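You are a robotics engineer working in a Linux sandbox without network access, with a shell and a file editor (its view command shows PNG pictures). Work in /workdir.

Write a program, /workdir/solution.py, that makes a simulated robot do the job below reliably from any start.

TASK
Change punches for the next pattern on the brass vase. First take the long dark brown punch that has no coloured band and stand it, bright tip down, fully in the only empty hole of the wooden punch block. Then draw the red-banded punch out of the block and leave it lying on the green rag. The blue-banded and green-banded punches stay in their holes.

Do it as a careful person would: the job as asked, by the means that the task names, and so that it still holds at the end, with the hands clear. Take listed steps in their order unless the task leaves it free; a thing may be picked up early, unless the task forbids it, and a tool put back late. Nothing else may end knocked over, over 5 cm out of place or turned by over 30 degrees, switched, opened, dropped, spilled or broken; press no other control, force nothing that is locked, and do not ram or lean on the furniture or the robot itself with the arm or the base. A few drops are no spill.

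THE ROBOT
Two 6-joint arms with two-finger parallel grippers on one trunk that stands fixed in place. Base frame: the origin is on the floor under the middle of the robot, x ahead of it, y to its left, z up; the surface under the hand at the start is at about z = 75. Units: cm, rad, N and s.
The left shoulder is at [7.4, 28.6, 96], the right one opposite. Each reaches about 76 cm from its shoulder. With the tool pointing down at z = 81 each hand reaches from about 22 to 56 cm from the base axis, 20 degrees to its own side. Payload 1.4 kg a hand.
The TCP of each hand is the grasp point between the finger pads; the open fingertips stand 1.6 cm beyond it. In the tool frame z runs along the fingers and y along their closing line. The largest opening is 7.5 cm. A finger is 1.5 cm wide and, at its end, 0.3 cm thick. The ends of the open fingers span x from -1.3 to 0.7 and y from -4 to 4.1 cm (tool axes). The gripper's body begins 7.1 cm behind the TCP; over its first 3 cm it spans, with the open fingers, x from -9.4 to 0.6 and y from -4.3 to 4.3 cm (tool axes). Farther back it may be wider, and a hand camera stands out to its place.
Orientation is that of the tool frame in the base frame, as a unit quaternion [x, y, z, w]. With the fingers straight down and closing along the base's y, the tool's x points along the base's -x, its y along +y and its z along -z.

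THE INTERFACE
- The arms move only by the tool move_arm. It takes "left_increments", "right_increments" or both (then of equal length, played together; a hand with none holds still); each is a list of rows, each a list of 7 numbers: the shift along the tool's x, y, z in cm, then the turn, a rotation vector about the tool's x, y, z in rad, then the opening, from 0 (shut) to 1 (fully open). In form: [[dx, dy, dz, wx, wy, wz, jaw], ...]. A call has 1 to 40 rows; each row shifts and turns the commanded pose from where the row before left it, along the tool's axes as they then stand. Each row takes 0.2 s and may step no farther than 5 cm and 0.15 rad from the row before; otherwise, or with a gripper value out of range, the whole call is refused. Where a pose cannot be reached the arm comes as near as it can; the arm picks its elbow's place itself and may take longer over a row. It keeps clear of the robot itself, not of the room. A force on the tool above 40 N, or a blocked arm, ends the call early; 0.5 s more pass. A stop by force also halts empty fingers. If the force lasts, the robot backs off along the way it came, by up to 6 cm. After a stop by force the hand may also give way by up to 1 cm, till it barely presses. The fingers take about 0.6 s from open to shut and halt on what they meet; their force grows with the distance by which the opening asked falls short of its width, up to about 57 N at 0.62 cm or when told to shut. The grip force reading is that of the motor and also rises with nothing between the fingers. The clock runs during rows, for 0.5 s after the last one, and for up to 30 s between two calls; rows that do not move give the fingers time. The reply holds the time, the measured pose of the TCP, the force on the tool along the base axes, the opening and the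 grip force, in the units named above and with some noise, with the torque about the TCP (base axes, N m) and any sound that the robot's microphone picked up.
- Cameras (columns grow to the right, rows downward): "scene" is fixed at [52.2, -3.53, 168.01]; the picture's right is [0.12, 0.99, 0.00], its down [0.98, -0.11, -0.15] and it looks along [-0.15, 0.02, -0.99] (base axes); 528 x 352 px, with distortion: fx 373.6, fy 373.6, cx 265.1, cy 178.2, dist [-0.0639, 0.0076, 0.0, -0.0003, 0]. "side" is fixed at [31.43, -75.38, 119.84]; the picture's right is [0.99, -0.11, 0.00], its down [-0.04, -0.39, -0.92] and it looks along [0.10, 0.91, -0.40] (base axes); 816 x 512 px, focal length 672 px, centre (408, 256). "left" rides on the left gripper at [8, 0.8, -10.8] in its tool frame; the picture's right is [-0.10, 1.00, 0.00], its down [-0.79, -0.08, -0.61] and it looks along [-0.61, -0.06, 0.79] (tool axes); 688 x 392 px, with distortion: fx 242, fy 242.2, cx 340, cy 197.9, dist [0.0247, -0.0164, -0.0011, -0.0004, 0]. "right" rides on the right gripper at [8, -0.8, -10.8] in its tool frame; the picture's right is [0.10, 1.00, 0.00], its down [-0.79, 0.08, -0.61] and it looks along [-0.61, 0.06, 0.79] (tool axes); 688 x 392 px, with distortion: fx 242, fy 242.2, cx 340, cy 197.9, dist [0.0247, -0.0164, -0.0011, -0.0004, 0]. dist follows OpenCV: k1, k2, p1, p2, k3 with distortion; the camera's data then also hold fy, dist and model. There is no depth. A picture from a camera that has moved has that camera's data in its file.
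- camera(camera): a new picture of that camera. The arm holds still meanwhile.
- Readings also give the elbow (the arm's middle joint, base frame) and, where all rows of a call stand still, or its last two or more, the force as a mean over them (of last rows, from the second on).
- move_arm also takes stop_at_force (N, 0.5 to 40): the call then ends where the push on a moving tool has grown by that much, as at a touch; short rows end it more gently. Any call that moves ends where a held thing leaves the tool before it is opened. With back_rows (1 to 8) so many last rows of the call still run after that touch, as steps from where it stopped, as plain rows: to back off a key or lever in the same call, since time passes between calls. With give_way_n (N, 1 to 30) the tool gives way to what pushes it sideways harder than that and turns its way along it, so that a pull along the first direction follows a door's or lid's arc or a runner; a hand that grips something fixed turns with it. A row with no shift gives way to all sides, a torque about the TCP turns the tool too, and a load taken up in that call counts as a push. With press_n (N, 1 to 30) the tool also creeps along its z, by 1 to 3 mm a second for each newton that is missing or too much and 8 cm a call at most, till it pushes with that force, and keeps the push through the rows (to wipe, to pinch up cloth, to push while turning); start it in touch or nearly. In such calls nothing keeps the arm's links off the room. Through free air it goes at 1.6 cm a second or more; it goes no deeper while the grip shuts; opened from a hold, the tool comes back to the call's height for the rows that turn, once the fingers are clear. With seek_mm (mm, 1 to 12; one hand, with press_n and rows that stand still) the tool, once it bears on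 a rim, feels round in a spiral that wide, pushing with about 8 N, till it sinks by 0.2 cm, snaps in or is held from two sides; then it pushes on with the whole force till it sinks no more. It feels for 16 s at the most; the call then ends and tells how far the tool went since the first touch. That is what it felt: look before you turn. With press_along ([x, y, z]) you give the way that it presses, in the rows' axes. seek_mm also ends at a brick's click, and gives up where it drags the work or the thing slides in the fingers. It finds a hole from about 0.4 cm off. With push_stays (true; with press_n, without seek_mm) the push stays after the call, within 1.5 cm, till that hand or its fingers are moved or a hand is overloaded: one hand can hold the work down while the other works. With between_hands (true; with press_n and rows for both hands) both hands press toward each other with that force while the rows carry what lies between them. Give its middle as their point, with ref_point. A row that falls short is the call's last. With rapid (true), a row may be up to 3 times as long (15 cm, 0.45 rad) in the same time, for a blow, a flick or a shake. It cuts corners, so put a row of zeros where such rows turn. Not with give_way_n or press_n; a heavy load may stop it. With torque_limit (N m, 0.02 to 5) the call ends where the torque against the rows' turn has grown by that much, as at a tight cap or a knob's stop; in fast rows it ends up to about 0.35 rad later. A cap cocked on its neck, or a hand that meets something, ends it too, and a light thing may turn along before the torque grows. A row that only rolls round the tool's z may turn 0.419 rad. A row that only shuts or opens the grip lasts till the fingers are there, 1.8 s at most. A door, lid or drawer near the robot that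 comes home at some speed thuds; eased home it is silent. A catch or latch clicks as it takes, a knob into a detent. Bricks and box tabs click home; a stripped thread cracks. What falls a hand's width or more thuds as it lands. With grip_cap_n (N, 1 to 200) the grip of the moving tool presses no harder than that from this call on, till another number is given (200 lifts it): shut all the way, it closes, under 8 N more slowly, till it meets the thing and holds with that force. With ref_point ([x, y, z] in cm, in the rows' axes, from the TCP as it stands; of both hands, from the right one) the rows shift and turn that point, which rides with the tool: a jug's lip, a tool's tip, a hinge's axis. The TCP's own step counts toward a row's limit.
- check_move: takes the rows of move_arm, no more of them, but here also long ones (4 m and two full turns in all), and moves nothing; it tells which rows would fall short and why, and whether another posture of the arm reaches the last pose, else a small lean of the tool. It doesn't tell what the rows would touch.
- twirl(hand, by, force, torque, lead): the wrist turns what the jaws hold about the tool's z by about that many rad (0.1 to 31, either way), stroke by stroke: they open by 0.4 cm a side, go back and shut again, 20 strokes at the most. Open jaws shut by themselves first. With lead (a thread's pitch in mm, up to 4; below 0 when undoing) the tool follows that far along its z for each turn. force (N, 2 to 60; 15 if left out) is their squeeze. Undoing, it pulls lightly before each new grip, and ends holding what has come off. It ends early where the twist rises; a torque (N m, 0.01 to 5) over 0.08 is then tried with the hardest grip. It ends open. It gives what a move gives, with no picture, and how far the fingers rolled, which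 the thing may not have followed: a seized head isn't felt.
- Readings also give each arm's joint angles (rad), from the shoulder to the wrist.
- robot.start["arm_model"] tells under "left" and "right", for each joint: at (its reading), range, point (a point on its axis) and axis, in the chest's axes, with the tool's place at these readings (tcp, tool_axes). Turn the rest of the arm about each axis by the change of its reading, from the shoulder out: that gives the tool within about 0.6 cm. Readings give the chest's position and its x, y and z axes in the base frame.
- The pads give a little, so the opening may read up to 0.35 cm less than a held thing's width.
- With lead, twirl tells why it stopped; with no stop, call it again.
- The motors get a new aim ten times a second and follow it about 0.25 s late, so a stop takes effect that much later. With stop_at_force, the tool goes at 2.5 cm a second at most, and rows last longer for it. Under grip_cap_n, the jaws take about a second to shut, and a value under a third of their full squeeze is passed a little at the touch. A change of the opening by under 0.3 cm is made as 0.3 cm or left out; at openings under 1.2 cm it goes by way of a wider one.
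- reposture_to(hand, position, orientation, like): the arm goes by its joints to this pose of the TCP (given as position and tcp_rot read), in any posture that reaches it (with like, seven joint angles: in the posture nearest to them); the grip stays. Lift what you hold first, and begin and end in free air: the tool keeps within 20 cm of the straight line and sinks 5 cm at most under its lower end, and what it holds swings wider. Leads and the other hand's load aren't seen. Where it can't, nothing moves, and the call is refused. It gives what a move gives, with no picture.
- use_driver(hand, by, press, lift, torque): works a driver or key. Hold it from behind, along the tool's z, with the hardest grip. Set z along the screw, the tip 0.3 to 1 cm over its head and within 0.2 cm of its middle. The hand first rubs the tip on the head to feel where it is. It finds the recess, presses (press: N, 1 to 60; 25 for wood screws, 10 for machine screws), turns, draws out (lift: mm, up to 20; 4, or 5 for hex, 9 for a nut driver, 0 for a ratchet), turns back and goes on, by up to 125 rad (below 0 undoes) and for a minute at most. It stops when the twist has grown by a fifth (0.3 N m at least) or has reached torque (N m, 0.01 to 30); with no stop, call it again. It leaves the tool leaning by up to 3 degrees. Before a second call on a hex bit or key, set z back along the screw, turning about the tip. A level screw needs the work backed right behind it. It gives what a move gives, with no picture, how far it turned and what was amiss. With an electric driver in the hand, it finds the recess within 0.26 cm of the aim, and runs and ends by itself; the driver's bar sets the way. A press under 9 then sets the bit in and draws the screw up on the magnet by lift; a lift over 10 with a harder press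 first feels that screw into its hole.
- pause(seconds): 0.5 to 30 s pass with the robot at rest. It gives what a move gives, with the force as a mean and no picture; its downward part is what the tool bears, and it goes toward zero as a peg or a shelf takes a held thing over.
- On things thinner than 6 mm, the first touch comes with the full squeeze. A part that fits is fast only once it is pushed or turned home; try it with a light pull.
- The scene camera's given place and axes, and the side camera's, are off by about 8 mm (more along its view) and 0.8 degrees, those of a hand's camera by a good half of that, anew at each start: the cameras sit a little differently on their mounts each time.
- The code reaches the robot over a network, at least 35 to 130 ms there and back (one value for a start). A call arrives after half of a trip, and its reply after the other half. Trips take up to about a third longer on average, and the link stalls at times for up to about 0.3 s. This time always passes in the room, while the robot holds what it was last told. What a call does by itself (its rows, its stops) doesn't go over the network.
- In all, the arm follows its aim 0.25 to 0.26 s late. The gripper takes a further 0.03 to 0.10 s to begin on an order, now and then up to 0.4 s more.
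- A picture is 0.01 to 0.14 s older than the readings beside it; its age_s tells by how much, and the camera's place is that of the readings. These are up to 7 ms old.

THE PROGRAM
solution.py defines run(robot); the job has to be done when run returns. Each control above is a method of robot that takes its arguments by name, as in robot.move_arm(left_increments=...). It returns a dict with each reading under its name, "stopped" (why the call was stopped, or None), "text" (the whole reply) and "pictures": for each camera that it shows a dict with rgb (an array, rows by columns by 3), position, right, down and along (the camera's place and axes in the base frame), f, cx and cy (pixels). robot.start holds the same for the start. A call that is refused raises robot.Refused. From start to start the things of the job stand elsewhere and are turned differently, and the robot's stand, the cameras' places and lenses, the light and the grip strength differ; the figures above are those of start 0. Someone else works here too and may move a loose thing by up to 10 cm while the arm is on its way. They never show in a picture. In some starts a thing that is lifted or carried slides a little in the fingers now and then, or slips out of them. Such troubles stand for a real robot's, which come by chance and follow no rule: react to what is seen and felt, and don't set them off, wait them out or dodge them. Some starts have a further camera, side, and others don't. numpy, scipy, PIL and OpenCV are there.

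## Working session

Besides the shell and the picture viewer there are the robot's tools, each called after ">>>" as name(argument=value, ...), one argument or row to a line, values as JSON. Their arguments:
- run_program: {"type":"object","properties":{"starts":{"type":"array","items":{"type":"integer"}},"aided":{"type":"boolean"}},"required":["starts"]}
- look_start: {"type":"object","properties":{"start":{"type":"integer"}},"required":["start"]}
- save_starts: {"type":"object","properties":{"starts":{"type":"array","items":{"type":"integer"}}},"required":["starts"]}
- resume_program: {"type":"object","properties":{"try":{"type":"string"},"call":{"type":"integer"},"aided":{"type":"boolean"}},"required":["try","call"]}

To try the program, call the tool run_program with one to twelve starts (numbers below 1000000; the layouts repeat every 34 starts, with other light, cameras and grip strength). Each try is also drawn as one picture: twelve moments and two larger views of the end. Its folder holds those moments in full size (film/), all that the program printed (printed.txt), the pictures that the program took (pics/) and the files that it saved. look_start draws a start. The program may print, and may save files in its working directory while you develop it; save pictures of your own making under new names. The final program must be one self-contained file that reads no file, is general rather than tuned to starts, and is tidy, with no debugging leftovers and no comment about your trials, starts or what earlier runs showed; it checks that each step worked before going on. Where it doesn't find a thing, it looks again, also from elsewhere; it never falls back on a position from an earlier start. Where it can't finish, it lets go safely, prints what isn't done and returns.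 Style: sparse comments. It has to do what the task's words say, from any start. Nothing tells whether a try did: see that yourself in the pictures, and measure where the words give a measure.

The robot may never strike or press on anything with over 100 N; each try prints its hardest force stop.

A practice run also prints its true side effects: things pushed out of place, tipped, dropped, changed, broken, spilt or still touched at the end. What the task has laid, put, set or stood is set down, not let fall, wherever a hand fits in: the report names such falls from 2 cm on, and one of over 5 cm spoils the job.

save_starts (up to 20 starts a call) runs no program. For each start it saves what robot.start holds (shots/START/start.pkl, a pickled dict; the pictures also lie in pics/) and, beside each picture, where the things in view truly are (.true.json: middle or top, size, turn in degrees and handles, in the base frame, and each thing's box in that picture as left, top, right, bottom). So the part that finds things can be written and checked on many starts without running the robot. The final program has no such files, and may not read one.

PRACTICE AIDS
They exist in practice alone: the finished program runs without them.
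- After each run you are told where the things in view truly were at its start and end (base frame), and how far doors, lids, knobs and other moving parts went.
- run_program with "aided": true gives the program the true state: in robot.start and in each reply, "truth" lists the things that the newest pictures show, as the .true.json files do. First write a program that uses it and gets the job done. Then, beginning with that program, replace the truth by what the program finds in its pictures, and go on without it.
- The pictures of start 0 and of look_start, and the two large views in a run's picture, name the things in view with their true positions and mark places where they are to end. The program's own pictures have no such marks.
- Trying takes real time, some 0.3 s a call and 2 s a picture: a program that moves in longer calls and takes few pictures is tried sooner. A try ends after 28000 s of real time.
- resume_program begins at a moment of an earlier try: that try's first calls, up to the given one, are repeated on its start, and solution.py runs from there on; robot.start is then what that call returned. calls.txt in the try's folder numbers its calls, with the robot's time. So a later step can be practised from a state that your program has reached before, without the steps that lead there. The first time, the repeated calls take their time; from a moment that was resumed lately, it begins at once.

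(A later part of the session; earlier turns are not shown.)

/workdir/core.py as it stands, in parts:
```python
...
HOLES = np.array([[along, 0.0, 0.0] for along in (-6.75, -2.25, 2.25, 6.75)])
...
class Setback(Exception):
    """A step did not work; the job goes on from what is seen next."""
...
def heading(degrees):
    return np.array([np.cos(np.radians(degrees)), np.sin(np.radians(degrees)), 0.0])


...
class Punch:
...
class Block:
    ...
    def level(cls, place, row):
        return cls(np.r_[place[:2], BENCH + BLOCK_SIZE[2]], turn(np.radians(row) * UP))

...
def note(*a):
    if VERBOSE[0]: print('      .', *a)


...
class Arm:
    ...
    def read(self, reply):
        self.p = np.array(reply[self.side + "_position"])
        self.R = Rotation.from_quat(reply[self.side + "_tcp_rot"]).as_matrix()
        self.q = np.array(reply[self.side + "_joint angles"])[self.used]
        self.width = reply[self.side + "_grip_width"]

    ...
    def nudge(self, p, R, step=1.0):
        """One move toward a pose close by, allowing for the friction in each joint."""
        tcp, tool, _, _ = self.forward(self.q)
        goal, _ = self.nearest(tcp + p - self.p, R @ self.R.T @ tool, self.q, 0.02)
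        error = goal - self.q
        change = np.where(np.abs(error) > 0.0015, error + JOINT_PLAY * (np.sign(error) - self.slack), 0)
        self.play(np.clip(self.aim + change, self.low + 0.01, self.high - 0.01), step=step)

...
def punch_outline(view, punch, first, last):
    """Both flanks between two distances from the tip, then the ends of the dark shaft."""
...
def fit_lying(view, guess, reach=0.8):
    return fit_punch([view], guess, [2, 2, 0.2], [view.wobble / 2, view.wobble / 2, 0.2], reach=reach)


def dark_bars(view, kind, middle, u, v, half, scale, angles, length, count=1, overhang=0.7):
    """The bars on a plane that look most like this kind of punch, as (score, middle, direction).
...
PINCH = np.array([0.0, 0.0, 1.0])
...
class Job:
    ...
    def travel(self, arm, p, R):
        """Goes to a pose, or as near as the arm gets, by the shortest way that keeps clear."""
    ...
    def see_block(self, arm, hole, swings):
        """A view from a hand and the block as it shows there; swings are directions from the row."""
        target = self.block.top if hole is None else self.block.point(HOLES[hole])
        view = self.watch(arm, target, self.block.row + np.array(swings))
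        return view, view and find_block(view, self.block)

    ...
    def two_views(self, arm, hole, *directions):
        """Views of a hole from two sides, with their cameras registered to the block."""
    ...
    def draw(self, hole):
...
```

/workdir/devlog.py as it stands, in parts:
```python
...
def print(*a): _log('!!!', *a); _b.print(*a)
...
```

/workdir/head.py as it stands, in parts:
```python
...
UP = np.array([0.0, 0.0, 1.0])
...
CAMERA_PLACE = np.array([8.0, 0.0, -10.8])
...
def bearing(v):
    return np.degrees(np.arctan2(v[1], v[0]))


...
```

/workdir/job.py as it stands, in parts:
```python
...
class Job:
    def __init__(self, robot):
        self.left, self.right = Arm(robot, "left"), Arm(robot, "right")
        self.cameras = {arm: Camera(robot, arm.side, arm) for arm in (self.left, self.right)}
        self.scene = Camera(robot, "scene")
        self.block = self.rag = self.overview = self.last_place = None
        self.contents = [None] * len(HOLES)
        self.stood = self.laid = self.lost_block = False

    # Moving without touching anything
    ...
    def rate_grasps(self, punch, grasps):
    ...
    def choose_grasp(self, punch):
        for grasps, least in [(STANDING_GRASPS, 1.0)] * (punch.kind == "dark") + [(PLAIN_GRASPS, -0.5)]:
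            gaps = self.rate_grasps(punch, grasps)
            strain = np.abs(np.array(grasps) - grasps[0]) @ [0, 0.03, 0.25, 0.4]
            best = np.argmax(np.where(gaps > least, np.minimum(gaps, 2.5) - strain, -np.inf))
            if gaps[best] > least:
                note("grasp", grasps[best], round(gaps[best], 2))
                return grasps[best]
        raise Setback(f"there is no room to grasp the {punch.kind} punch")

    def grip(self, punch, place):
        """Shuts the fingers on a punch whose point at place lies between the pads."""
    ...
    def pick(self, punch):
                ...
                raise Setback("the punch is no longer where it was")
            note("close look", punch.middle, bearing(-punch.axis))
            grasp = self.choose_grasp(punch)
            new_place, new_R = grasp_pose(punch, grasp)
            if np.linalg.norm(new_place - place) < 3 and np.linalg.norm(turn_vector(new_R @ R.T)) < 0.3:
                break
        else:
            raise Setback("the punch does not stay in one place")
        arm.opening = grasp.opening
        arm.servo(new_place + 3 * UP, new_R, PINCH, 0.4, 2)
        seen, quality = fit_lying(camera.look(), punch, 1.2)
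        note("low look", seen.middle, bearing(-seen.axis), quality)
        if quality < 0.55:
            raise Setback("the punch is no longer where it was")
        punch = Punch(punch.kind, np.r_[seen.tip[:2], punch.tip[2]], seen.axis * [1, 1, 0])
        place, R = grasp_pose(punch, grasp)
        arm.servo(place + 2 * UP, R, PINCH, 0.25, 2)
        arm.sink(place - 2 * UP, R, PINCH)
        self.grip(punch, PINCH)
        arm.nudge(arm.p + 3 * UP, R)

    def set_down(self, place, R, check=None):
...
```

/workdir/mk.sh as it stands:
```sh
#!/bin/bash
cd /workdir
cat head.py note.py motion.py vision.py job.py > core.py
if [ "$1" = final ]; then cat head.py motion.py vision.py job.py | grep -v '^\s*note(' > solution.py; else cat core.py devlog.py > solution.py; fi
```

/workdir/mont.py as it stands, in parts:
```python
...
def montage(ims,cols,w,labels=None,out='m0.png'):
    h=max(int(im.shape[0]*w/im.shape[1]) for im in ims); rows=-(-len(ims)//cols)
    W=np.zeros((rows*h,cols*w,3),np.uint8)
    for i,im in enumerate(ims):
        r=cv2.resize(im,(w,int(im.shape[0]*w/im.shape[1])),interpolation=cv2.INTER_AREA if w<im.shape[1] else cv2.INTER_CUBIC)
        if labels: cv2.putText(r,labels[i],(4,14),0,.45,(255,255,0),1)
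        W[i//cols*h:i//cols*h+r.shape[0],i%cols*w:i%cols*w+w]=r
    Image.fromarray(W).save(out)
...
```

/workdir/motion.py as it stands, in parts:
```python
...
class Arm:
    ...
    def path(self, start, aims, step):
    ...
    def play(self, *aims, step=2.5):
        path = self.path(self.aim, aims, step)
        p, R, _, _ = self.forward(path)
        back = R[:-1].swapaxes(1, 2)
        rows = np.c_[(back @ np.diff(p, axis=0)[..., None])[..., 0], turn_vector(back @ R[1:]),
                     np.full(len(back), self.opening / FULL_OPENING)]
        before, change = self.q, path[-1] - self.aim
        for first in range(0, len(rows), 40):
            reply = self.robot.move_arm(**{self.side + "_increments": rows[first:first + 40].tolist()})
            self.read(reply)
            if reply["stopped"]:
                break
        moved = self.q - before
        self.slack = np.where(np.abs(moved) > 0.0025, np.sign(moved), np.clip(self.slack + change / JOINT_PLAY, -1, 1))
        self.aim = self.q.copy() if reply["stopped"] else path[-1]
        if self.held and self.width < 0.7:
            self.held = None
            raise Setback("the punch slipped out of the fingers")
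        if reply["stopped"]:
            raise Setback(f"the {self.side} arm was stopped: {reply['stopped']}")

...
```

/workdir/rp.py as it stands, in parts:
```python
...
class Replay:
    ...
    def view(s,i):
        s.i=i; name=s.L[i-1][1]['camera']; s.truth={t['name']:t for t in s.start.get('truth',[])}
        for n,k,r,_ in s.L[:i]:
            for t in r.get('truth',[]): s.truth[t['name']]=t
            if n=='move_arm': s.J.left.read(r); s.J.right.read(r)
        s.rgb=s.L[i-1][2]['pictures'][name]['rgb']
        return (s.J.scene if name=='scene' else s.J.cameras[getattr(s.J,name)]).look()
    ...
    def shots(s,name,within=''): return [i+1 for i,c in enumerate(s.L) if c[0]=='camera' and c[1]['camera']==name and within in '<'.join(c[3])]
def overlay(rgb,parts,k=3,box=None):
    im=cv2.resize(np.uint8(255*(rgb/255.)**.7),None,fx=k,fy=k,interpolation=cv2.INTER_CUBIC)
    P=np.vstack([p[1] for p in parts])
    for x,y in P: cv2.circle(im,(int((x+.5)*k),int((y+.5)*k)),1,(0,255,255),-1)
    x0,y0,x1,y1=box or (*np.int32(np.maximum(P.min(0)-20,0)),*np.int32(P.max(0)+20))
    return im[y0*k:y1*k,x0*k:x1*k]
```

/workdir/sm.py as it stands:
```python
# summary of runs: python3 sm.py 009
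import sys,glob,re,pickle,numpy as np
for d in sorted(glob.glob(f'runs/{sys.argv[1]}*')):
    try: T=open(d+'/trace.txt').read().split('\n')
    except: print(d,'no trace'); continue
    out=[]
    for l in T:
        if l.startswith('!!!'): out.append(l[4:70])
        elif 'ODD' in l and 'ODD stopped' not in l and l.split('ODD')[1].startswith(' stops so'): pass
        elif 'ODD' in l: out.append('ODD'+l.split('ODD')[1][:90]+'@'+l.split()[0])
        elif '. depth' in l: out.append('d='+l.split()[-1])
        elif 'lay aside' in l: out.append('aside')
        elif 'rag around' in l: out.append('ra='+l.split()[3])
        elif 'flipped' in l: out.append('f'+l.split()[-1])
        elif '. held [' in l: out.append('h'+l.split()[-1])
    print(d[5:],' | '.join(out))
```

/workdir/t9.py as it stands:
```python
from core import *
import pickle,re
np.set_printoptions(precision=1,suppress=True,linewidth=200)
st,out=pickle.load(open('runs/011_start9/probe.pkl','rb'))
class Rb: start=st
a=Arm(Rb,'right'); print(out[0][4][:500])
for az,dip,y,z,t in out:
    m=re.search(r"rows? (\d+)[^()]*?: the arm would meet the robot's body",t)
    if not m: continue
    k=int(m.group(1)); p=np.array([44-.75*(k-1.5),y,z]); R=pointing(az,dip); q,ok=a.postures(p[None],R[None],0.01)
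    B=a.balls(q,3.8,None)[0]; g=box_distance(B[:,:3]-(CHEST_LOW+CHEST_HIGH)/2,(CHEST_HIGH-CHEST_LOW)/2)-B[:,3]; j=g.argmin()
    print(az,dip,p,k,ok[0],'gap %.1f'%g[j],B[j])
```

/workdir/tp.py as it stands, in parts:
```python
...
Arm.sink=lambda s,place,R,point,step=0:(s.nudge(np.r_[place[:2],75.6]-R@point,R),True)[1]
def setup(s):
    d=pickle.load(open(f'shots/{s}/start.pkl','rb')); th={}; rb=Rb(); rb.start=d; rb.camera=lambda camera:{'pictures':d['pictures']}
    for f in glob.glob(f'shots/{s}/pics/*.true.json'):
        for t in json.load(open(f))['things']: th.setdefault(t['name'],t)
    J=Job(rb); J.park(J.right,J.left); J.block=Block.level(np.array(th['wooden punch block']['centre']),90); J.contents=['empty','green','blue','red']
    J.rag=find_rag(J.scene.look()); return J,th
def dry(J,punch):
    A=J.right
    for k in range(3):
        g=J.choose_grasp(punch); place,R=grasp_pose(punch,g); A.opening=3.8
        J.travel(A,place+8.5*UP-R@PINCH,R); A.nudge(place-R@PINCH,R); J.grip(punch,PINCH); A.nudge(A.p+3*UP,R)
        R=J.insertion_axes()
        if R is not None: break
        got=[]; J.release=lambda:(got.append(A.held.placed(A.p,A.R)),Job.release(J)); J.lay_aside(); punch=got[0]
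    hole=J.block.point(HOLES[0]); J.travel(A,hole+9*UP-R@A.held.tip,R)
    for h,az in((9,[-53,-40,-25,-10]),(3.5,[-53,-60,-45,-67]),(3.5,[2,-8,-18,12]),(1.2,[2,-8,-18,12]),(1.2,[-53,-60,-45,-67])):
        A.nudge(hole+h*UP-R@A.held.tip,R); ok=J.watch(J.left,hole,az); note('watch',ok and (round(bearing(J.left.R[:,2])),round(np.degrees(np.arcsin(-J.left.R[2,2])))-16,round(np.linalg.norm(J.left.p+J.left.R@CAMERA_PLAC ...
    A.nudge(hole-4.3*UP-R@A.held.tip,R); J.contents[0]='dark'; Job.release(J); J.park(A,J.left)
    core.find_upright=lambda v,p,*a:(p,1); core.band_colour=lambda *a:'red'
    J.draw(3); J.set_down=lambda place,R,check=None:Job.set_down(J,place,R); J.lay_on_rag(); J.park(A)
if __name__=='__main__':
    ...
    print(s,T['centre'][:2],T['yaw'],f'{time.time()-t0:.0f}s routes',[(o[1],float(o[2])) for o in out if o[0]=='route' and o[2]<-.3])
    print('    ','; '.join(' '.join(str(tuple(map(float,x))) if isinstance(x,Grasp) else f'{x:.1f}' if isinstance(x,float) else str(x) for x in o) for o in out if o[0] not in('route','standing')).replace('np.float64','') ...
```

```bash
cd /workdir && sed -i 's/^CHEST_LOW, CHEST_HIGH = .*/CHEST_LOW, CHEST_HIGH = np.array([-16.5, -38.0, 60.0]), np.array([16.5, 38.0, 87.5])/' head.py && ./mk.sh && python3 t9.py | tail -n +2 | awk '{for(i=1;i<=NF;i++) if($i=="gap") printf "%s/%s:%s  ", $1,$2,$(i+1)}'; echo; python3 - <<'E'
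s=open('/workdir/tp.py').read()
s=s.replace("J.travel(A,place+8.5*UP-R@PINCH,R)","J.travel(A,place+8.5*(UP if g.lean>0 else -R[:,2])-R@PINCH,R)")
a=s.index("    for h,az in"); b=s.index("    A.nudge(hole-4.3")
s=s[:a]+'''    core.find_block=lambda v,b=None:b
    def watch(arm,*a):
        ok=Job.watch(J,arm,*a); t=a[0]
        note('w'+arm.side[0],ok and (round(bearing(arm.R[:,2])),round(np.degrees(np.arcsin(-arm.R[2,2])))-16,round(np.linalg.norm(arm.p+arm.R@CAMERA_PLACE-t)))); return ok
    J.watch=watch; J.place_block=lambda *a:0
    for h in (9,1.2):
        A.nudge(hole+h*UP-R@A.held.tip,R); J.two_views(J.left,0,(-143, -150, -135, -157), (-88, -98, -108, -78))
'''+s[b:]
s=s.replace("    J.draw(3);","    J.see_block(A,None,-85+np.array([0,10,20,30])); J.draw(3);")
s=s.replace("def setup(s):","FB,FU,BC=core.find_block,core.find_upright,core.band_colour\ndef setup(s):\n    core.find_block,core.find_upright,core.band_colour=FB,FU,BC")
s=s.replace("if o[0] not in('route','standing')","if o[0] not in('route','standing','to draw')")
open('/workdir/tp.py','w').write(s)
E
python3 tp.py 9 16 1 7 18 4 15 2>&1 | cut -c1-420
```

```text
0/102:-1.6  0/90:-0.9  0/90:-0.6  0/90:-0.9  0/70:-1.0  0/70:-0.8  0/70:-1.0  0/45:-2.1  0/45:-1.4  0/45:-2.1  0/20:-0.3  0/20:-1.9  0/20:-1.6  0/20:5.4  -45/110:0.9  -45/110:0.9  -45/90:-0.4  -45/90:0.9  -45/66:-0.9  -45/66:0.3  45/90:-0.4  45/90:0.9  45/66:-1.6  45/66:0.3  45/30:-1.7  90/110:0.8  90/110:-0.1  90/90:0.8  90/90:1.0  90/66:0.8  90/66:1.0  90/30:0.8  90/30:0.3  135/110:-0.2  135/110:-1.2  135/90:0.5  135/90:0.0  135/66:0.9  135/66:0.3  
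9 [31.5, -4.7] 179.0 3s routes [(2, -0.49)]
     grasp (180.0, -12.0, 5.5, 3.8) 0.7; insertion -100 -inf; lay aside [ 34.  -11.   75.6] 105.0 5.0; grasp (180.0, 18.0, 9.3, 3.8) 10.8; insertion -10 2.9; wl (-53, 31, 27); wl (2, 31, 33); wl (-53, 31, 27); wl (2, 31, 33); wr (5, 31, 27); wr (2, 31, 27); wr (45, 31, 27); draw ((-95), 16) 1.4; lay on rag ((3.0, [55.5, -16.0, 76.5], 80), 0) 15.4
16 [28.4, -14.9] 146.0 2s routes [(2, -0.49)]
     grasp (180.0, 18.0, 9.3, 3.8) 9.3; insertion -10 2.9; wl (-53, 31, 27); wl (2, 31, 33); wl (-53, 31, 27); wl (2, 31, 33); wr (5, 31, 27); wr (2, 31, 27); wr (45, 31, 27); draw ((-95), 16) 1.4; lay on rag ((3.0, [55.0, -15.5, 76.5], 80), 0) 14.7
1 [33.2, -13.0] -27.0 2s routes [(2, -0.5)]
     grasp (180.0, 13.0, 8.4, 3.8) 2.5; insertion -10 2.0; wl (-53, 31, 27); wl (2, 31, 33); wl (-53, 31, 27); wl (2, 31, 30); wr (5, 31, 27); wr (2, 31, 27); wr (45, 31, 27); draw ((-95), 16) 1.4; lay on rag ((3.0, [56.0, -15.5, 76.5], 80), 0) 15.5
7 [35.2, -18.2] 78.0 2s routes [(2, -0.42)]
     grasp (180.0, 18.0, 9.3, 3.8) 10.7; insertion -10 2.9; wl (-53, 31, 27); wl (2, 31, 33); wl (-53, 31, 27); wl (2, 31, 33); wr (5, 31, 27); wr (2, 31, 27); wr (45, 31, 27); draw ((-95), 16) 1.4; lay on rag ((3.0, [57.0, -22.0, 76.5], 80), 0) 17.2
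18 [35.8, -21.1] 36.0 3s routes [(2, -0.42)]
     grasp (0.0, 0.0, 7.0, 3.8) 5.9; insertion -100 -inf; lay aside [ 37.  -22.   75.6] 105.0 5.9; grasp (180.0, 18.0, 9.3, 3.8) 11.6; insertion -10 2.9; wl (-53, 31, 27); wl (2, 31, 33); wl (-53, 31, 27); wl (2, 31, 33); wr (5, 31, 27); wr (2, 31, 27); wr (45, 31, 27); draw ((-95), 16) 1.4; lay on rag ((3.0, [57.0, -21.5, 76.5], 80), 0) 16.9
4 [39.3, -0.9] -42.0 2s routes [(3, -0.38)]
     grasp (180.0, 18.0, 9.3, 3.8) 8.0; insertion -10 2.9; wl (-53, 31, 27); wl (2, 31, 33); wl (-53, 31, 27); wl (2, 31, 33); wr (5, 31, 27); wr (10, 31, 27); wr (45, 31, 27); draw ((-90), 16) 1.3; lay on rag ((3.0, [67.0, -12.0, 76.5], 80), 24) 15.1
15 [50.4, -8.6] 56.0 3s routes [(3, -0.45)]
     grasp (0.0, -12.0, 7.0, 3.8) 4.0; insertion -100 -inf; lay aside [ 50.  -12.   75.6] 105.0 7.4; grasp (180.0, 18.0, 9.3, 3.8) 7.7; insertion -10 2.9; wl (-53, 31, 27); wl (2, 31, 33); wl (-53, 31, 27); wl (2, 31, 33); wr (5, 31, 27); wr (10, 31, 27); wr (45, 31, 27); draw ((-90), 16) 1.3; lay on rag ((3.0, [66.5, -12.5, 76.5], 80), 24) 15.2
```

```bash
cd /workdir && python3 - <<'E'
s=open('motion.py').read()
s=s.replace('''            if reply["stopped"]:
                break
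''','''            trouble = reply["stopped"] or "out of reach" in reply["text"] and "the pose is out of reach"
            if trouble:
                break
''')
s=s.replace('self.aim = self.q.copy() if reply["stopped"] else path[-1]','self.aim = self.q.copy() if trouble else path[-1]')
s=s.replace('''        if reply["stopped"]:
            raise Setback(f"the {self.side} arm was stopped: {reply['stopped']}")''','''        if trouble:
            raise Setback(f"the {self.side} arm fell short: {trouble}")''')
open('motion.py','w').write(s)
s=open('job.py').read()
s=s.replace('''        self.contents = [None] * len(HOLES)
''','''        self.contents = [None] * len(HOLES)
        self.failed_grasps = []
''')
s=s.replace('''            gaps = self.rate_grasps(punch, grasps)
''','''            failures = [sum(grasp[:2] == failed[:2] for failed in self.failed_grasps) for grasp in grasps]
            gaps = np.minimum(self.rate_grasps(punch, grasps), 2.5) - 1.6 * np.array(failures)
''')
s=s.replace("np.where(gaps > least, np.minimum(gaps, 2.5) - strain, -np.inf)","np.where(gaps > least, gaps - strain, -np.inf)")
s=s.replace('''        arm.opening = grasp.opening
''','''        arm.opening = grasp.opening
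        self.failed_grasps.append(grasp)
''')
s=s.replace('''        self.grip(punch, PINCH)
''','''        self.grip(punch, PINCH)
        self.failed_grasps.clear()
''')
open('job.py','w').write(s)
E
./mk.sh; python3 tp.py 9 | cut -c1-200
```

```text
9 [31.5, -4.7] 179.0 3s routes [(2, -0.49)]
     grasp (180.0, -12.0, 5.5, 3.8) 0.7; insertion -100 -inf; lay aside [ 34.  -11.   75.6] 105.0 5.0; grasp (180.0, 18.0, 9.3, 3.8) 2.5; insertion -10 2.9; wl (-53, 31, 27); wl (2, 31, 33); wl (-53, 
```

>>> run_program(
  starts=[43,39,40,41,42,44,45,46],
)

```text
start 43: the program ran to its end; ended at 182 s after 117 calls; force stops 0; side effects: none; picture: runs/012_start43/film.png
truly, at the start (base frame, cm): dark chasing punch middle [31.5, -4.7, 75.6], turned 179.0 degrees; fourth punch block hole top [40.0, 0.2, 76.2], turned -90.0 degrees; red-banded punch middle [39.6, 13.3, 81.9], turned 45.0 degrees; green rag middle [56.6, -15.9, 76.0], its own corners [[62.9, -8.8, 75.2], [65.2, -13.6, 75.9], [54.0, -28.7, 75.4], [59.6, -16.1, 77.3]], 52% lying open; blue-banded punch middle [40.0, 8.9, 81.9], turned 88.0 degrees; green-banded punch middle [40.0, 4.7, 81.9], turned 147.0 degrees; wooden punch block middle [40.0, 7.0, 77.7], turned -90.0 degrees; brown felt dauber middle [54.0, 15.0, 77.1], turned -90.0 degrees; wooden-handled scriber middle [44.6, 28.2, 75.6], turned -87.0 degrees; dark steel dish middle [66.2, -2.4, 76.1], turned -90.0 degrees
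truly, at the end (base frame, cm): dark chasing punch middle [39.9, -0.4, 82.3], turned 76.0 degrees; fourth punch block hole top [40.0, 0.2, 76.2], turned -90.0 degrees; red-banded punch middle [55.3, -19.8, 75.7], turned 68.0 degrees; green rag middle [56.9, -15.9, 75.9], its own corners [[62.9, -8.8, 75.2], [65.2, -13.1, 75.9], [54.7, -28.9, 75.3], [58.7, -15.8, 76.9]], 53% lying open; plain brass bowl middle [40.0, 57.0, 78.0], turned -90.0 degrees; wooden-handled scriber middle [44.6, 28.2, 75.6], turned -87.0 degrees; blue-banded punch middle [39.9, 8.9, 81.9], turned 91.0 degrees; green-banded punch middle [39.9, 4.7, 81.9], turned 162.0 degrees; wooden punch block middle [39.9, 7.0, 77.7], turned -90.0 degrees; brown felt dauber middle [54.0, 15.0, 77.1], turned -90.0 degrees
The punches are changed.

start 39: the program ran to its end; ended at 189 s after 118 calls; force stops 0; side effects: none; picture: runs/012_start39/film.png
truly, at the start (base frame, cm): dark chasing punch middle [43.3, -11.5, 75.6], turned -113.0 degrees; fourth punch block hole top [45.0, 0.2, 76.2], turned -90.0 degrees; red-banded punch middle [44.6, 13.3, 81.9], turned 45.0 degrees; green rag middle [61.6, -15.9, 76.0], its own corners [[67.9, -8.8, 75.2], [70.2, -13.6, 75.9], [59.0, -28.7, 75.4], [64.6, -16.1, 77.3]], 52% lying open; blue-banded punch middle [45.0, 8.9, 81.9], turned 88.0 degrees; green-banded punch middle [45.0, 4.7, 81.9], turned 147.0 degrees; wooden punch block middle [45.0, 7.0, 77.7], turned -90.0 degrees; wooden-handled scriber middle [49.6, 28.2, 75.6], turned -87.0 degrees; brown felt dauber middle [59.0, 15.0, 77.1], turned -90.0 degrees
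truly, at the end (base frame, cm): dark chasing punch middle [44.9, -0.4, 82.3], turned 79.0 degrees; fourth punch block hole top [45.0, 0.2, 76.2], turned -90.0 degrees; red-banded punch middle [61.1, -18.5, 75.8], turned 70.0 degrees; green rag middle [61.9, -15.8, 75.8], its own corners [[67.7, -8.1, 75.2], [70.3, -12.7, 75.1], [59.9, -28.7, 75.4], [63.7, -15.3, 76.7]], 55% lying open; plain brass bowl middle [45.0, 57.0, 78.0], turned -90.0 degrees; wooden-handled scriber middle [49.6, 28.2, 75.6], turned -87.0 degrees; blue-banded punch middle [44.9, 8.9, 81.9], turned 89.0 degrees; green-banded punch middle [44.9, 4.7, 81.9], turned 156.0 degrees
The punches are changed.

start 40: the program ran to its end; ended at 181 s after 113 calls; force stops 0; side effects: none; picture: runs/012_start40/film.png
truly, at the start (base frame, cm): dark chasing punch middle [43.1, -11.3, 75.6], turned 47.0 degrees; fourth punch block hole top [50.0, 0.2, 76.2], turned -90.0 degrees; red-banded punch middle [49.6, 13.3, 81.9], turned 45.0 degrees; green rag middle [66.6, -15.9, 76.0], its own corners [[72.9, -8.8, 75.2], [75.2, -13.6, 75.9], [64.0, -28.7, 75.4], [69.6, -16.1, 77.3]], 52% lying open; blue-banded punch middle [50.0, 8.9, 81.9], turned 88.0 degrees; green-banded punch middle [50.0, 4.7, 81.9], turned 147.0 degrees; wooden punch block middle [50.0, 7.0, 77.7], turned -90.0 degrees; wooden-handled scriber middle [54.6, 28.2, 75.6], turned -87.0 degrees; brown felt dauber middle [64.0, 15.0, 77.1], turned -90.0 degrees
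truly, at the end (base frame, cm): dark chasing punch middle [49.7, -0.4, 82.3], turned 71.0 degrees; fourth punch block hole top [50.0, 0.2, 76.2], turned -90.0 degrees; red-banded punch middle [66.2, -17.0, 75.8], turned 72.0 degrees; green rag middle [66.6, -15.5, 75.7], its own corners [[73.1, -8.5, 75.3], [75.8, -14.0, 75.1], [62.5, -28.2, 75.4], [68.9, -15.4, 77.1]], 56% lying open; plain brass bowl middle [50.0, 57.0, 78.0], turned -90.0 degrees; wooden-handled scriber middle [54.6, 28.2, 75.6], turned -87.0 degrees; blue-banded punch middle [50.0, 8.8, 81.9], turned 88.0 degrees
The punches are changed.

start 41: the program ran to its end; ended at 140 s after 87 calls; force stops 0; side effects: none; picture: runs/012_start41/film.png
truly, at the start (base frame, cm): dark chasing punch middle [35.2, -18.2, 75.6], turned 78.0 degrees; fourth punch block hole top [40.0, -4.8, 76.2], turned -90.0 degrees; red-banded punch middle [39.6, 8.3, 81.9], turned 45.0 degrees; green rag middle [56.6, -20.9, 76.0], its own corners [[62.9, -13.8, 75.2], [65.2, -18.6, 75.9], [54.0, -33.7, 75.4], [59.6, -21.1, 77.3]], 52% lying open; blue-banded punch middle [40.0, 3.9, 81.9], turned 88.0 degrees; green-banded punch middle [40.0, -0.3, 81.9], turned 147.0 degrees; wooden punch block middle [40.0, 2.0, 77.7], turned -90.0 degrees; brown felt dauber middle [54.0, 10.0, 77.1], turned -90.0 degrees; wooden-handled scriber middle [44.6, 23.2, 75.6], turned -87.0 degrees; dark steel dish middle [66.2, -7.4, 76.1], turned -90.0 degrees
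truly, at the end (base frame, cm): dark chasing punch middle [39.9, -5.5, 82.3], turned 78.0 degrees; fourth punch block hole top [40.0, -4.9, 76.2], turned -90.0 degrees; red-banded punch middle [57.9, -21.1, 75.8], turned 81.0 degrees; green rag middle [56.6, -20.6, 75.7], its own corners [[63.0, -13.6, 75.2], [65.2, -18.3, 75.1], [52.9, -33.2, 75.4], [59.6, -20.9, 76.2]], 53% lying open; plain brass bowl middle [40.0, 52.0, 78.0], turned -90.0 degrees; wooden-handled scriber middle [44.6, 23.2, 75.6], turned -87.0 degrees
The punches are changed.

start 42: the program ran to its end; ended at 146 s after 89 calls; force stops 0; side effects: none; picture: runs/012_start42/film.png
truly, at the start (base frame, cm): dark chasing punch middle [46.0, -25.5, 75.6], turned 102.0 degrees; fourth punch block hole top [45.0, 0.2, 76.2], turned -90.0 degrees; red-banded punch middle [44.6, 13.3, 81.9], turned 45.0 degrees; green rag middle [61.6, -15.9, 76.0], its own corners [[67.9, -8.8, 75.2], [70.2, -13.6, 75.9], [59.0, -28.7, 75.4], [64.6, -16.1, 77.3]], 52% lying open; green-banded punch middle [45.0, 4.7, 81.9], turned 147.0 degrees; blue-banded punch middle [45.0, 8.9, 81.9], turned 88.0 degrees; wooden punch block middle [45.0, 7.0, 77.7], turned -90.0 degrees; brown felt dauber middle [59.0, 15.0, 77.1], turned -90.0 degrees; wooden-handled scriber middle [49.6, 28.2, 75.6], turned -87.0 degrees
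truly, at the end (base frame, cm): dark chasing punch middle [45.0, -0.4, 82.3], turned 79.0 degrees; fourth punch block hole top [45.0, 0.2, 76.2], turned -90.0 degrees; red-banded punch middle [62.9, -17.0, 75.8], turned 67.0 degrees; green rag middle [61.7, -15.8, 75.8], its own corners [[67.9, -8.4, 75.2], [69.9, -13.0, 76.0], [58.9, -28.7, 75.4], [64.8, -15.7, 75.3]], 53% lying open; plain brass bowl middle [45.0, 57.0, 78.0], turned -90.0 degrees; wooden-handled scriber middle [49.6, 28.2, 75.6], turned -87.0 degrees; blue-banded punch middle [44.9, 8.9, 81.9], turned 89.0 degrees; green-banded punch middle [45.0, 4.7, 81.9], turned 153.0 degrees; wooden punch block middle [44.9, 7.0, 77.7], turned -90.0 degrees
The punches are changed.

start 44: the program ran to its end; ended at 146 s after 91 calls; force stops 0; side effects: none; picture: runs/012_start44/film.png
truly, at the start (base frame, cm): dark chasing punch middle [37.7, -22.8, 75.6], turned -57.0 degrees; fourth punch block hole top [45.0, 0.2, 76.2], turned -90.0 degrees; red-banded punch middle [44.6, 13.3, 81.9], turned 45.0 degrees; green rag middle [61.6, -15.9, 76.0], its own corners [[67.9, -8.8, 75.2], [70.2, -13.6, 75.9], [59.0, -28.7, 75.4], [64.6, -16.1, 77.3]], 52% lying open; green-banded punch middle [45.0, 4.7, 81.9], turned 147.0 degrees; blue-banded punch middle [45.0, 8.9, 81.9], turned 88.0 degrees; wooden punch block middle [45.0, 7.0, 77.7], turned -90.0 degrees; brown felt dauber middle [59.0, 15.0, 77.1], turned -90.0 degrees; wooden-handled scriber middle [49.6, 28.2, 75.6], turned -87.0 degrees
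truly, at the end (base frame, cm): dark chasing punch middle [45.1, -0.1, 82.4], turned 77.0 degrees; fourth punch block hole top [45.0, 0.2, 76.2], turned -89.0 degrees; red-banded punch middle [60.7, -18.3, 75.8], turned 74.0 degrees; green rag middle [62.0, -15.4, 75.7], its own corners [[67.8, -7.9, 75.2], [70.5, -12.5, 75.1], [59.7, -28.4, 75.4], [63.9, -15.1, 77.0]], 55% lying open; plain brass bowl middle [45.0, 57.0, 78.0], turned -90.0 degrees; wooden-handled scriber middle [49.6, 28.2, 75.6], turned -87.0 degrees; blue-banded punch middle [44.9, 8.8, 81.9], turned 89.0 degrees
The punches are changed.

start 45: the program ran to its end; ended at 177 s after 115 calls; force stops 0; side effects: none; picture: runs/012_start45/film.png
truly, at the start (base frame, cm): dark chasing punch middle [48.9, -22.4, 75.6], turned 147.0 degrees; fourth punch block hole top [45.0, -4.8, 76.2], turned -90.0 degrees; red-banded punch middle [44.6, 8.3, 81.9], turned 45.0 degrees; green rag middle [61.6, -20.9, 76.0], its own corners [[67.9, -13.8, 75.2], [70.2, -18.6, 75.9], [59.0, -33.7, 75.4], [64.6, -21.1, 77.3]], 52% lying open; blue-banded punch middle [45.0, 3.9, 81.9], turned 88.0 degrees; green-banded punch middle [45.0, -0.3, 81.9], turned 147.0 degrees; wooden punch block middle [45.0, 2.0, 77.7], turned -90.0 degrees; wooden-handled scriber middle [49.6, 23.2, 75.6], turned -87.0 degrees; brown felt dauber middle [59.0, 10.0, 77.1], turned -90.0 degrees
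truly, at the end (base frame, cm): dark chasing punch middle [44.9, -5.4, 82.3], turned 76.0 degrees; fourth punch block hole top [45.0, -4.8, 76.2], turned -90.0 degrees; red-banded punch middle [62.2, -21.9, 75.8], turned 72.0 degrees; green rag middle [61.5, -20.5, 75.7], its own corners [[68.1, -13.6, 75.3], [70.1, -18.5, 75.1], [57.5, -33.1, 75.4], [64.3, -20.9, 76.4]], 53% lying open; plain brass bowl middle [45.0, 52.0, 78.0], turned -90.0 degrees; wooden-handled scriber middle [49.6, 23.2, 75.6], turned -87.0 degrees
The punches are changed.

start 46: the program ran to its end; ended at 249 s after 153 calls; force stops 0; side effects: none; picture: runs/012_start46/film.png
truly, at the start (base frame, cm): dark chasing punch middle [44.0, -7.5, 75.6], turned 42.0 degrees; fourth punch block hole top [45.0, 5.2, 76.2], turned -90.0 degrees; red-banded punch middle [44.6, 18.3, 81.9], turned 45.0 degrees; green rag middle [61.6, -10.9, 76.0], its own corners [[67.9, -3.8, 75.2], [70.2, -8.6, 75.9], [59.0, -23.7, 75.4], [64.6, -11.1, 77.3]], 52% lying open; blue-banded punch middle [45.0, 13.9, 81.9], turned 88.0 degrees; green-banded punch middle [45.0, 9.7, 81.9], turned 147.0 degrees; wooden punch block middle [45.0, 12.0, 77.7], turned -90.0 degrees; brown felt dauber middle [59.0, 20.0, 77.1], turned -90.0 degrees; wooden-handled scriber middle [49.6, 33.2, 75.6], turned -87.0 degrees
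truly, at the end (base frame, cm): dark chasing punch middle [45.1, 4.6, 82.3], turned 84.0 degrees; fourth punch block hole top [45.0, 5.2, 76.2], turned -90.0 degrees; red-banded punch middle [59.7, -12.3, 75.7], turned 83.0 degrees; green rag middle [62.3, -10.6, 75.5], its own corners [[67.2, -1.6, 75.2], [73.3, -10.6, 75.1], [59.1, -23.8, 75.4], [65.3, -10.6, 76.1]], 63% lying open; wooden-handled scriber middle [49.6, 33.2, 75.6], turned -87.0 degrees; plain brass bowl middle [45.0, 62.0, 78.0], turned -90.0 degrees; blue-banded punch middle [45.0, 13.8, 81.9], turned 88.0 degrees; green-banded punch middle [45.0, 9.7, 81.9], turned 168.0 degrees; wooden punch block middle [45.0, 12.0, 77.7], turned -90.0 degrees
The punches are changed.
```

```bash
cd /workdir; python3 sm.py 012 | cut -c1-200; grep -v "route\|hole \|block" runs/012_start46/trace.txt | sed -n '/lay on rag/,$p' | cut -c1-130 | grep -v "nudge<sink<pick"
```

```text
012_start39 aside | h1.00 | f0.73 | h0.94 | f0.75 | d=4.25 | ra=1.00 | ra=1.00 | The punches are changed.
012_start40 aside | h1.00 | f0.71 | h0.94 | f0.75 | d=4.32 | ra=1.00 | ra=0.99 | The punches are changed.
012_start41 h1.00 | f0.75 | h0.96 | f0.71 | d=4.30 | ra=1.00 | ra=1.00 | The punches are changed.
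012_start42 h1.00 | f0.71 | h0.96 | f0.65 | d=4.32 | ra=1.00 | ra=1.00 | The punches are changed.
012_start43 aside | h1.00 | f0.73 | h0.94 | f0.75 | d=4.24 | ra=1.00 | ra=1.00 | The punches are changed.
012_start44 h1.00 | f0.71 | h0.92 | f0.69 | d=4.08 | ra=1.00 | ra=1.00 | The punches are changed.
012_start45 aside | h1.00 | f0.73 | h0.96 | f0.71 | d=4.33 | ra=1.00 | ra=1.00 | The punches are changed.
012_start46 aside | aside | h1.00 | f0.71 | h0.96 | f0.77 | d=4.18 | ra=0.97 | ra=1.00 | The punches are changed.
      . lay on rag ((3.0, [60.0, -10.5, 76.5], 80), 0) 16.06
   #136 r travel<set_down<lay_on_rag n=34 t=217.7 [59.31, -13.95, 83.67] F[-14.3, -1.7, -1.5] w=0.99
   #137 camera right check<set_down<lay_on_rag
      . rag around 0.97 0.46 [-0.18 -0.17 -0.15]
   #138 r nudge<servo<set_down<lay_on_rag n=5 t=219.5 [59.43, -13.9, 80.0] F[1.3, 0.5, 0.3] w=0.99
   #139 r nudge<sink<set_down<lay_on_rag n=2 t=220.5 [59.35, -13.87, 79.26] F[3.9, 1.0, 0.2] w=0.99
   #140 r nudge<sink<set_down<lay_on_rag n=1 t=221.3 [59.3, -13.85, 78.7] F[-10.3, -0.3, 0.2] w=0.99
   #141 r nudge<sink<set_down<lay_on_rag n=2 t=222.3 [59.36, -13.83, 77.85] F[-6.2, 0.8, 0.9] w=0.99
   #142 r nudge<sink<set_down<lay_on_rag n=1 t=223.4 [59.66, -13.86, 77.65] F[4.9, 1.4, -0.7] w=0.99
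   #143 r nudge<sink<set_down<lay_on_rag n=3 t=224.7 [59.23, -13.91, 76.67] F[2.3, 0.7, -1.1] w=0.99
   #144 r nudge<sink<set_down<lay_on_rag n=2 t=225.7 [59.56, -13.86, 76.67] F[-11.1, -1.4, 1.2] w=0.99
   #145 r nudge<sink<set_down<lay_on_rag n=2 t=226.7 [59.66, -13.82, 76.6] F[3.2, -0.3, 2.3] w=0.99
   #146 r relax<sink<set_down<lay_on_rag n=1 t=227.5 [59.64, -13.75, 76.72] F[11.4, 0.8, -1.4] w=0.99
   #147 r set_opening<release<set_down<lay_on_rag n=1 t=228.5 [59.51, -13.69, 76.74] F[-4.3, 0.1, -0.6] w=2.9
   #148 r nudge<release<set_down<lay_on_rag n=7 t=230.5 [59.24, -15.74, 81.77] F[12.8, -0.3, -1.5] w=2.9
      . head [-8.68  0.15  7.48] 0.96
      . bar 0.44 [ 59.14 -11.45  75.6 ] [-0.05  0.09] True
      . fits [ 0.94 -0.41  1.    0.5 ]
      . located [ 59.32 -10.92  75.6 ] 84.33
      . rag around 1.00 1.00 [-0.18 -0.17 -0.16]
   #153 r travel<park<works n=29 t=249.0 [26.01, -45.03, 100.16] F[3.2, -1.9, 2.7] w=5.51
!!! The punches are changed.
```

View /workdir/runs/012_start46/film.png

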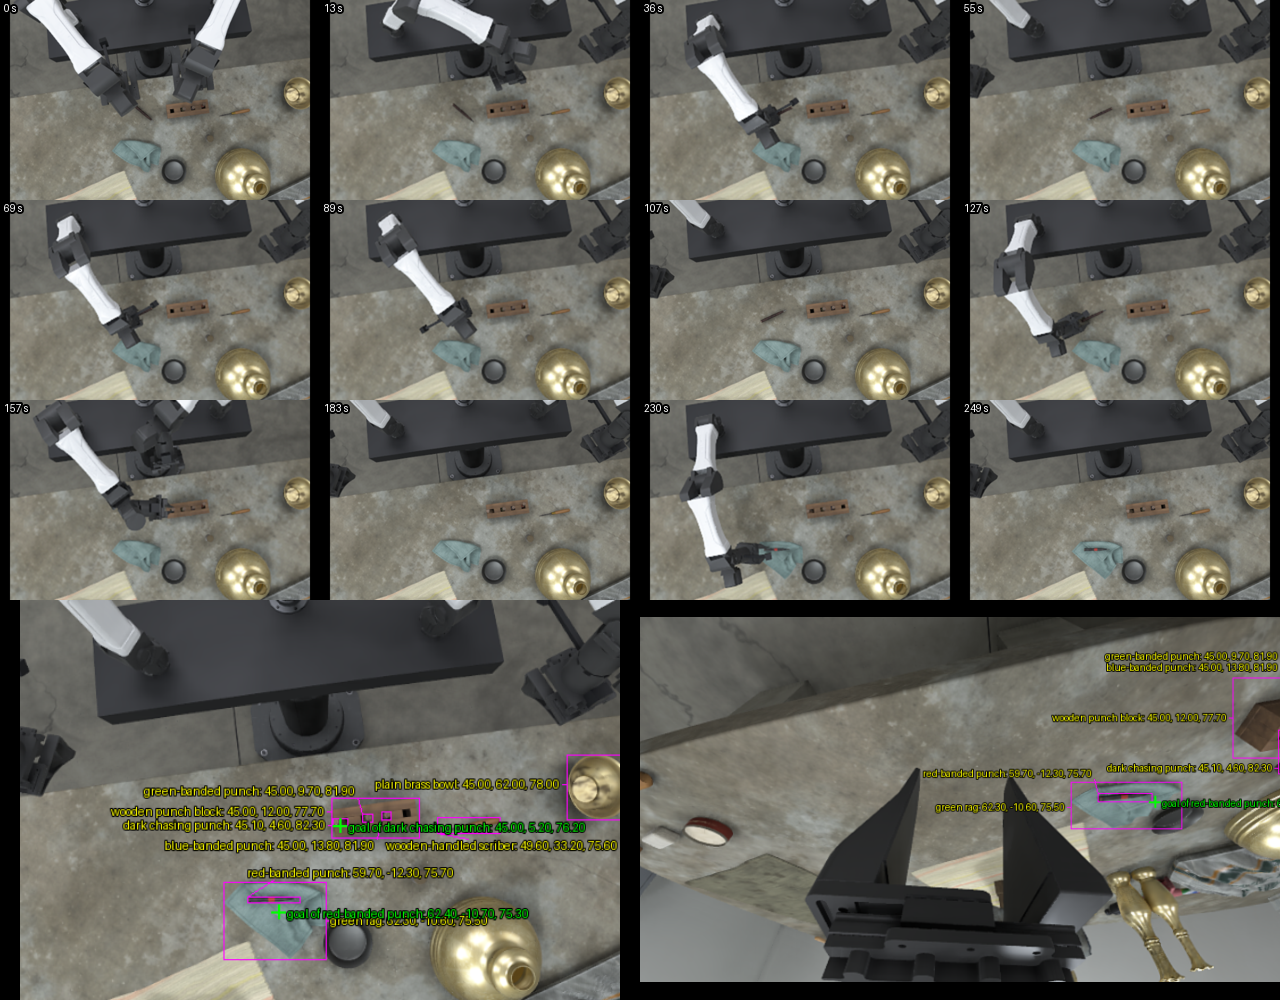

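```bash
cd /workdir && grep "located\|grasp \|lay aside\|insertion\|look\|to draw\|standing\|right sees\|set_opening" runs/012_start46/trace.txt | cut -c1-130; grep -h "set_opening<grip<draw" runs/0{09,10,12}*/trace.txt | awk '{printf "%s ", $NF}'; python3 - <<'E'
from rp import *
ims=[];lab=[]
for run in ['012_start46','012_start45','012_start44','012_start43','012_start42','012_start41']:
    r=Replay(run); i=r.shots('right','check')[0]; r.view(i); ims.append(r.rgb[0:290,250:430]); lab.append(run[4:]+' %.2f'%r.J.right.width)
mont.montage(ims,6,300,lab)
E
```

```text
      . right sees block [44.33 13.2  80.5 ] 87.60 raw [45.14 13.59 82.42] tilt [-4.12 -4.79]
      . located [43.57 -6.23 75.6 ] 43.12
      . grasp Grasp(flip=0, lean=-12, along=7, opening=3.8) 2.50
      . close look [42.88 -8.07 75.6 ] -140.88
      . grasp Grasp(flip=180, lean=0, along=7, opening=3.8) 2.50
      . low look [43.21 -7.41 75.5 ] -140.09 0.69
   #17 r set_opening<grip<pick n=1 t=27.3 [44.04, -6.85, 76.87] F[-0.1, -0.4, 0.3] w=1.16
      . insertion -5 -2.56
      . lay aside [44.33 -7.8  75.6 ] 105.00 5.74
   #32 r set_opening<release<set_down<lay_aside n=1 t=49.0 [44.56, -8.81, 76.66] F[1.4, 0.5, -0.6] w=2.93
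      . right sees block [44.34 13.25 80.5 ] 87.40 raw [45.14 13.59 82.41] tilt [-4.03 -4.71]
      . located [44.46 -9.59 75.6 ] -72.33
      . grasp Grasp(flip=0, lean=0, along=7, opening=3.8) 2.50
      . close look [45.18 -9.39 75.6 ] -75.34
      . grasp Grasp(flip=0, lean=0, along=7, opening=3.8) 2.50
      . low look [44.84 -9.14 75.52] -75.72 1.00
   #50 r set_opening<grip<pick n=1 t=78.6 [44.63, -8.37, 76.66] F[-1.6, -0.3, 0.2] w=1.16
      . insertion -100 -inf
      . lay aside [ 44.34 -10.75  75.6 ] 105.00 5.65
   #64 r set_opening<release<set_down<lay_aside n=1 t=100.6 [44.65, -11.48, 77.12] F[-0.9, -0.3, -0.1] w=2.96
      . right sees block [44.39 13.2  80.5 ] 87.50 raw [45.2  13.55 82.38] tilt [-4.07 -4.73]
      . located [ 44.37 -10.7   75.6 ] 108.08
      . grasp Grasp(flip=180, lean=18, along=9.3, opening=3.8) 2.50
      . close look [ 45.   -12.42  75.6 ] 104.85
      . grasp Grasp(flip=180, lean=18, along=9.3, opening=3.8) 2.50
      . low look [ 44.99 -12.34  75.46] 104.83 1.00
   #82 r set_opening<grip<pick n=1 t=129.9 [45.85, -15.45, 76.23] F[-1.2, -1.2, 0.5] w=1.22
      . insertion -10 2.90
   #111 r set_opening<release<insert n=1 t=172.4 [44.72, 5.06, 87.32] F[0.1, 0.0, -0.4] w=2.93
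      . right sees block [44.36 13.22 80.5 ] 87.40 raw [45.2  13.54 82.38] tilt [-4.17 -4.56]
      . right sees block [44.22 13.4  80.5 ] 87.00 raw [44.54 13.71 82.04] tilt [-3.32 -4.76]
      . to draw [43.61 19.58 85.22] [-3.55 -4.22 56.73] 0.81
      . standing -0.19 [-0.48 -9.89 56.13] 0.79 red
      . standing -0.12 [-0.77 -9.1  56.26] 0.77 red
   #129 r set_opening<grip<draw n=1 t=203.2 [43.49, 19.84, 85.4] F[-2.4, -5.5, 1.3] w=0.99
   #147 r set_opening<release<set_down<lay_on_rag n=1 t=228.5 [59.51, -13.69, 76.74] F[-4.3, 0.1, -0.6] w=2.9
      . right sees block [44.3  13.24 80.5 ] 87.70 raw [45.11 13.57 82.4 ] tilt [-4.18 -4.61]
      . located [ 59.32 -10.92  75.6 ] 84.33
w=1.12 w=1.03 w=1.1 w=1.02 w=1.1 w=1.08 w=1.11 w=1.05 w=1.05 w=1.08 w=1.09 w=1.01 w=1.08 w=1.09 w=1.08 w=1.04 w=0.97 w=1.03 w=1.11 w=1.07 w=1.04 w=1.02 w=1.05 w=1.06 w=1.09 w=1.06 w=1.06 w=1.0 w=0.99 w=1.05 w=0.99 
```

View /workdir/m0.png

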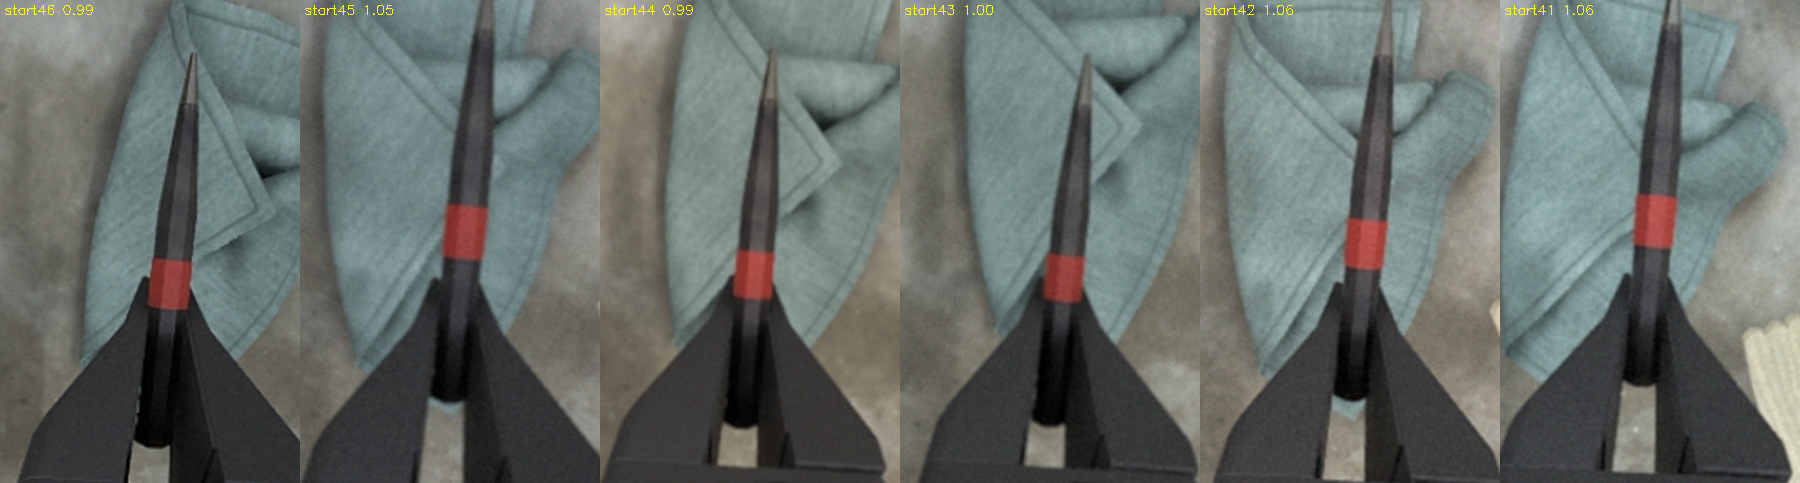

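```bash
cd /workdir && grep -A3 "camera right pick" runs/012_start46/trace.txt | head -8 | cut -c1-120; python3 - <<'E'
from rp import *
r=Replay('012_start46'); i=r.shots('right','pick')[0]; v=r.view(i); b=Block.level(np.array([44.3,13.2]),87.6)
bars=dark_bars(v,'dark',np.array([43.57,-6.23,75.6]),heading(0),heading(90),12,6,np.arange(0,180,3),11.2,5); print(bars[0])
_,m,d=bars[0]; ims=[]
for ax in(d,-d):
    p,q=fit_lying(v,Punch('dark',m-ax*(12.5+1.3)/2,ax)); print(p.tip,p.axis,q)
    ims.append(overlay(r.rgb,punch_outline(v,p,1.7,11.9),3,(250,0,450,260)))
mont.montage(ims,2,600)
E
```

```text
   #7 camera right pick
      . bar 0.42 [42.95 -7.58 75.6 ] [0.18 0.03] False
      . fits [0.81 0.5  0.81 0.04]
      . close look [42.88 -8.07 75.6 ] -140.88
--
   #9 camera right pick
      . low look [43.21 -7.41 75.5 ] -140.09 0.69
   #10 r nudge<servo<pick n=2 t=20.5 [43.95, -6.91, 78.47] F[-7.1, -5.2, 0.3] w=3.8
(0.4169931709766388, array([42.95, -7.59, 75.6 ]), array([0.78, 0.63, 0.  ]))
[ 38.03 -12.02  75.59] [0.78 0.63 0.  ] 0.8125
[48.75 -3.31 75.61] [-0.78 -0.63  0.  ] 0.8125
```

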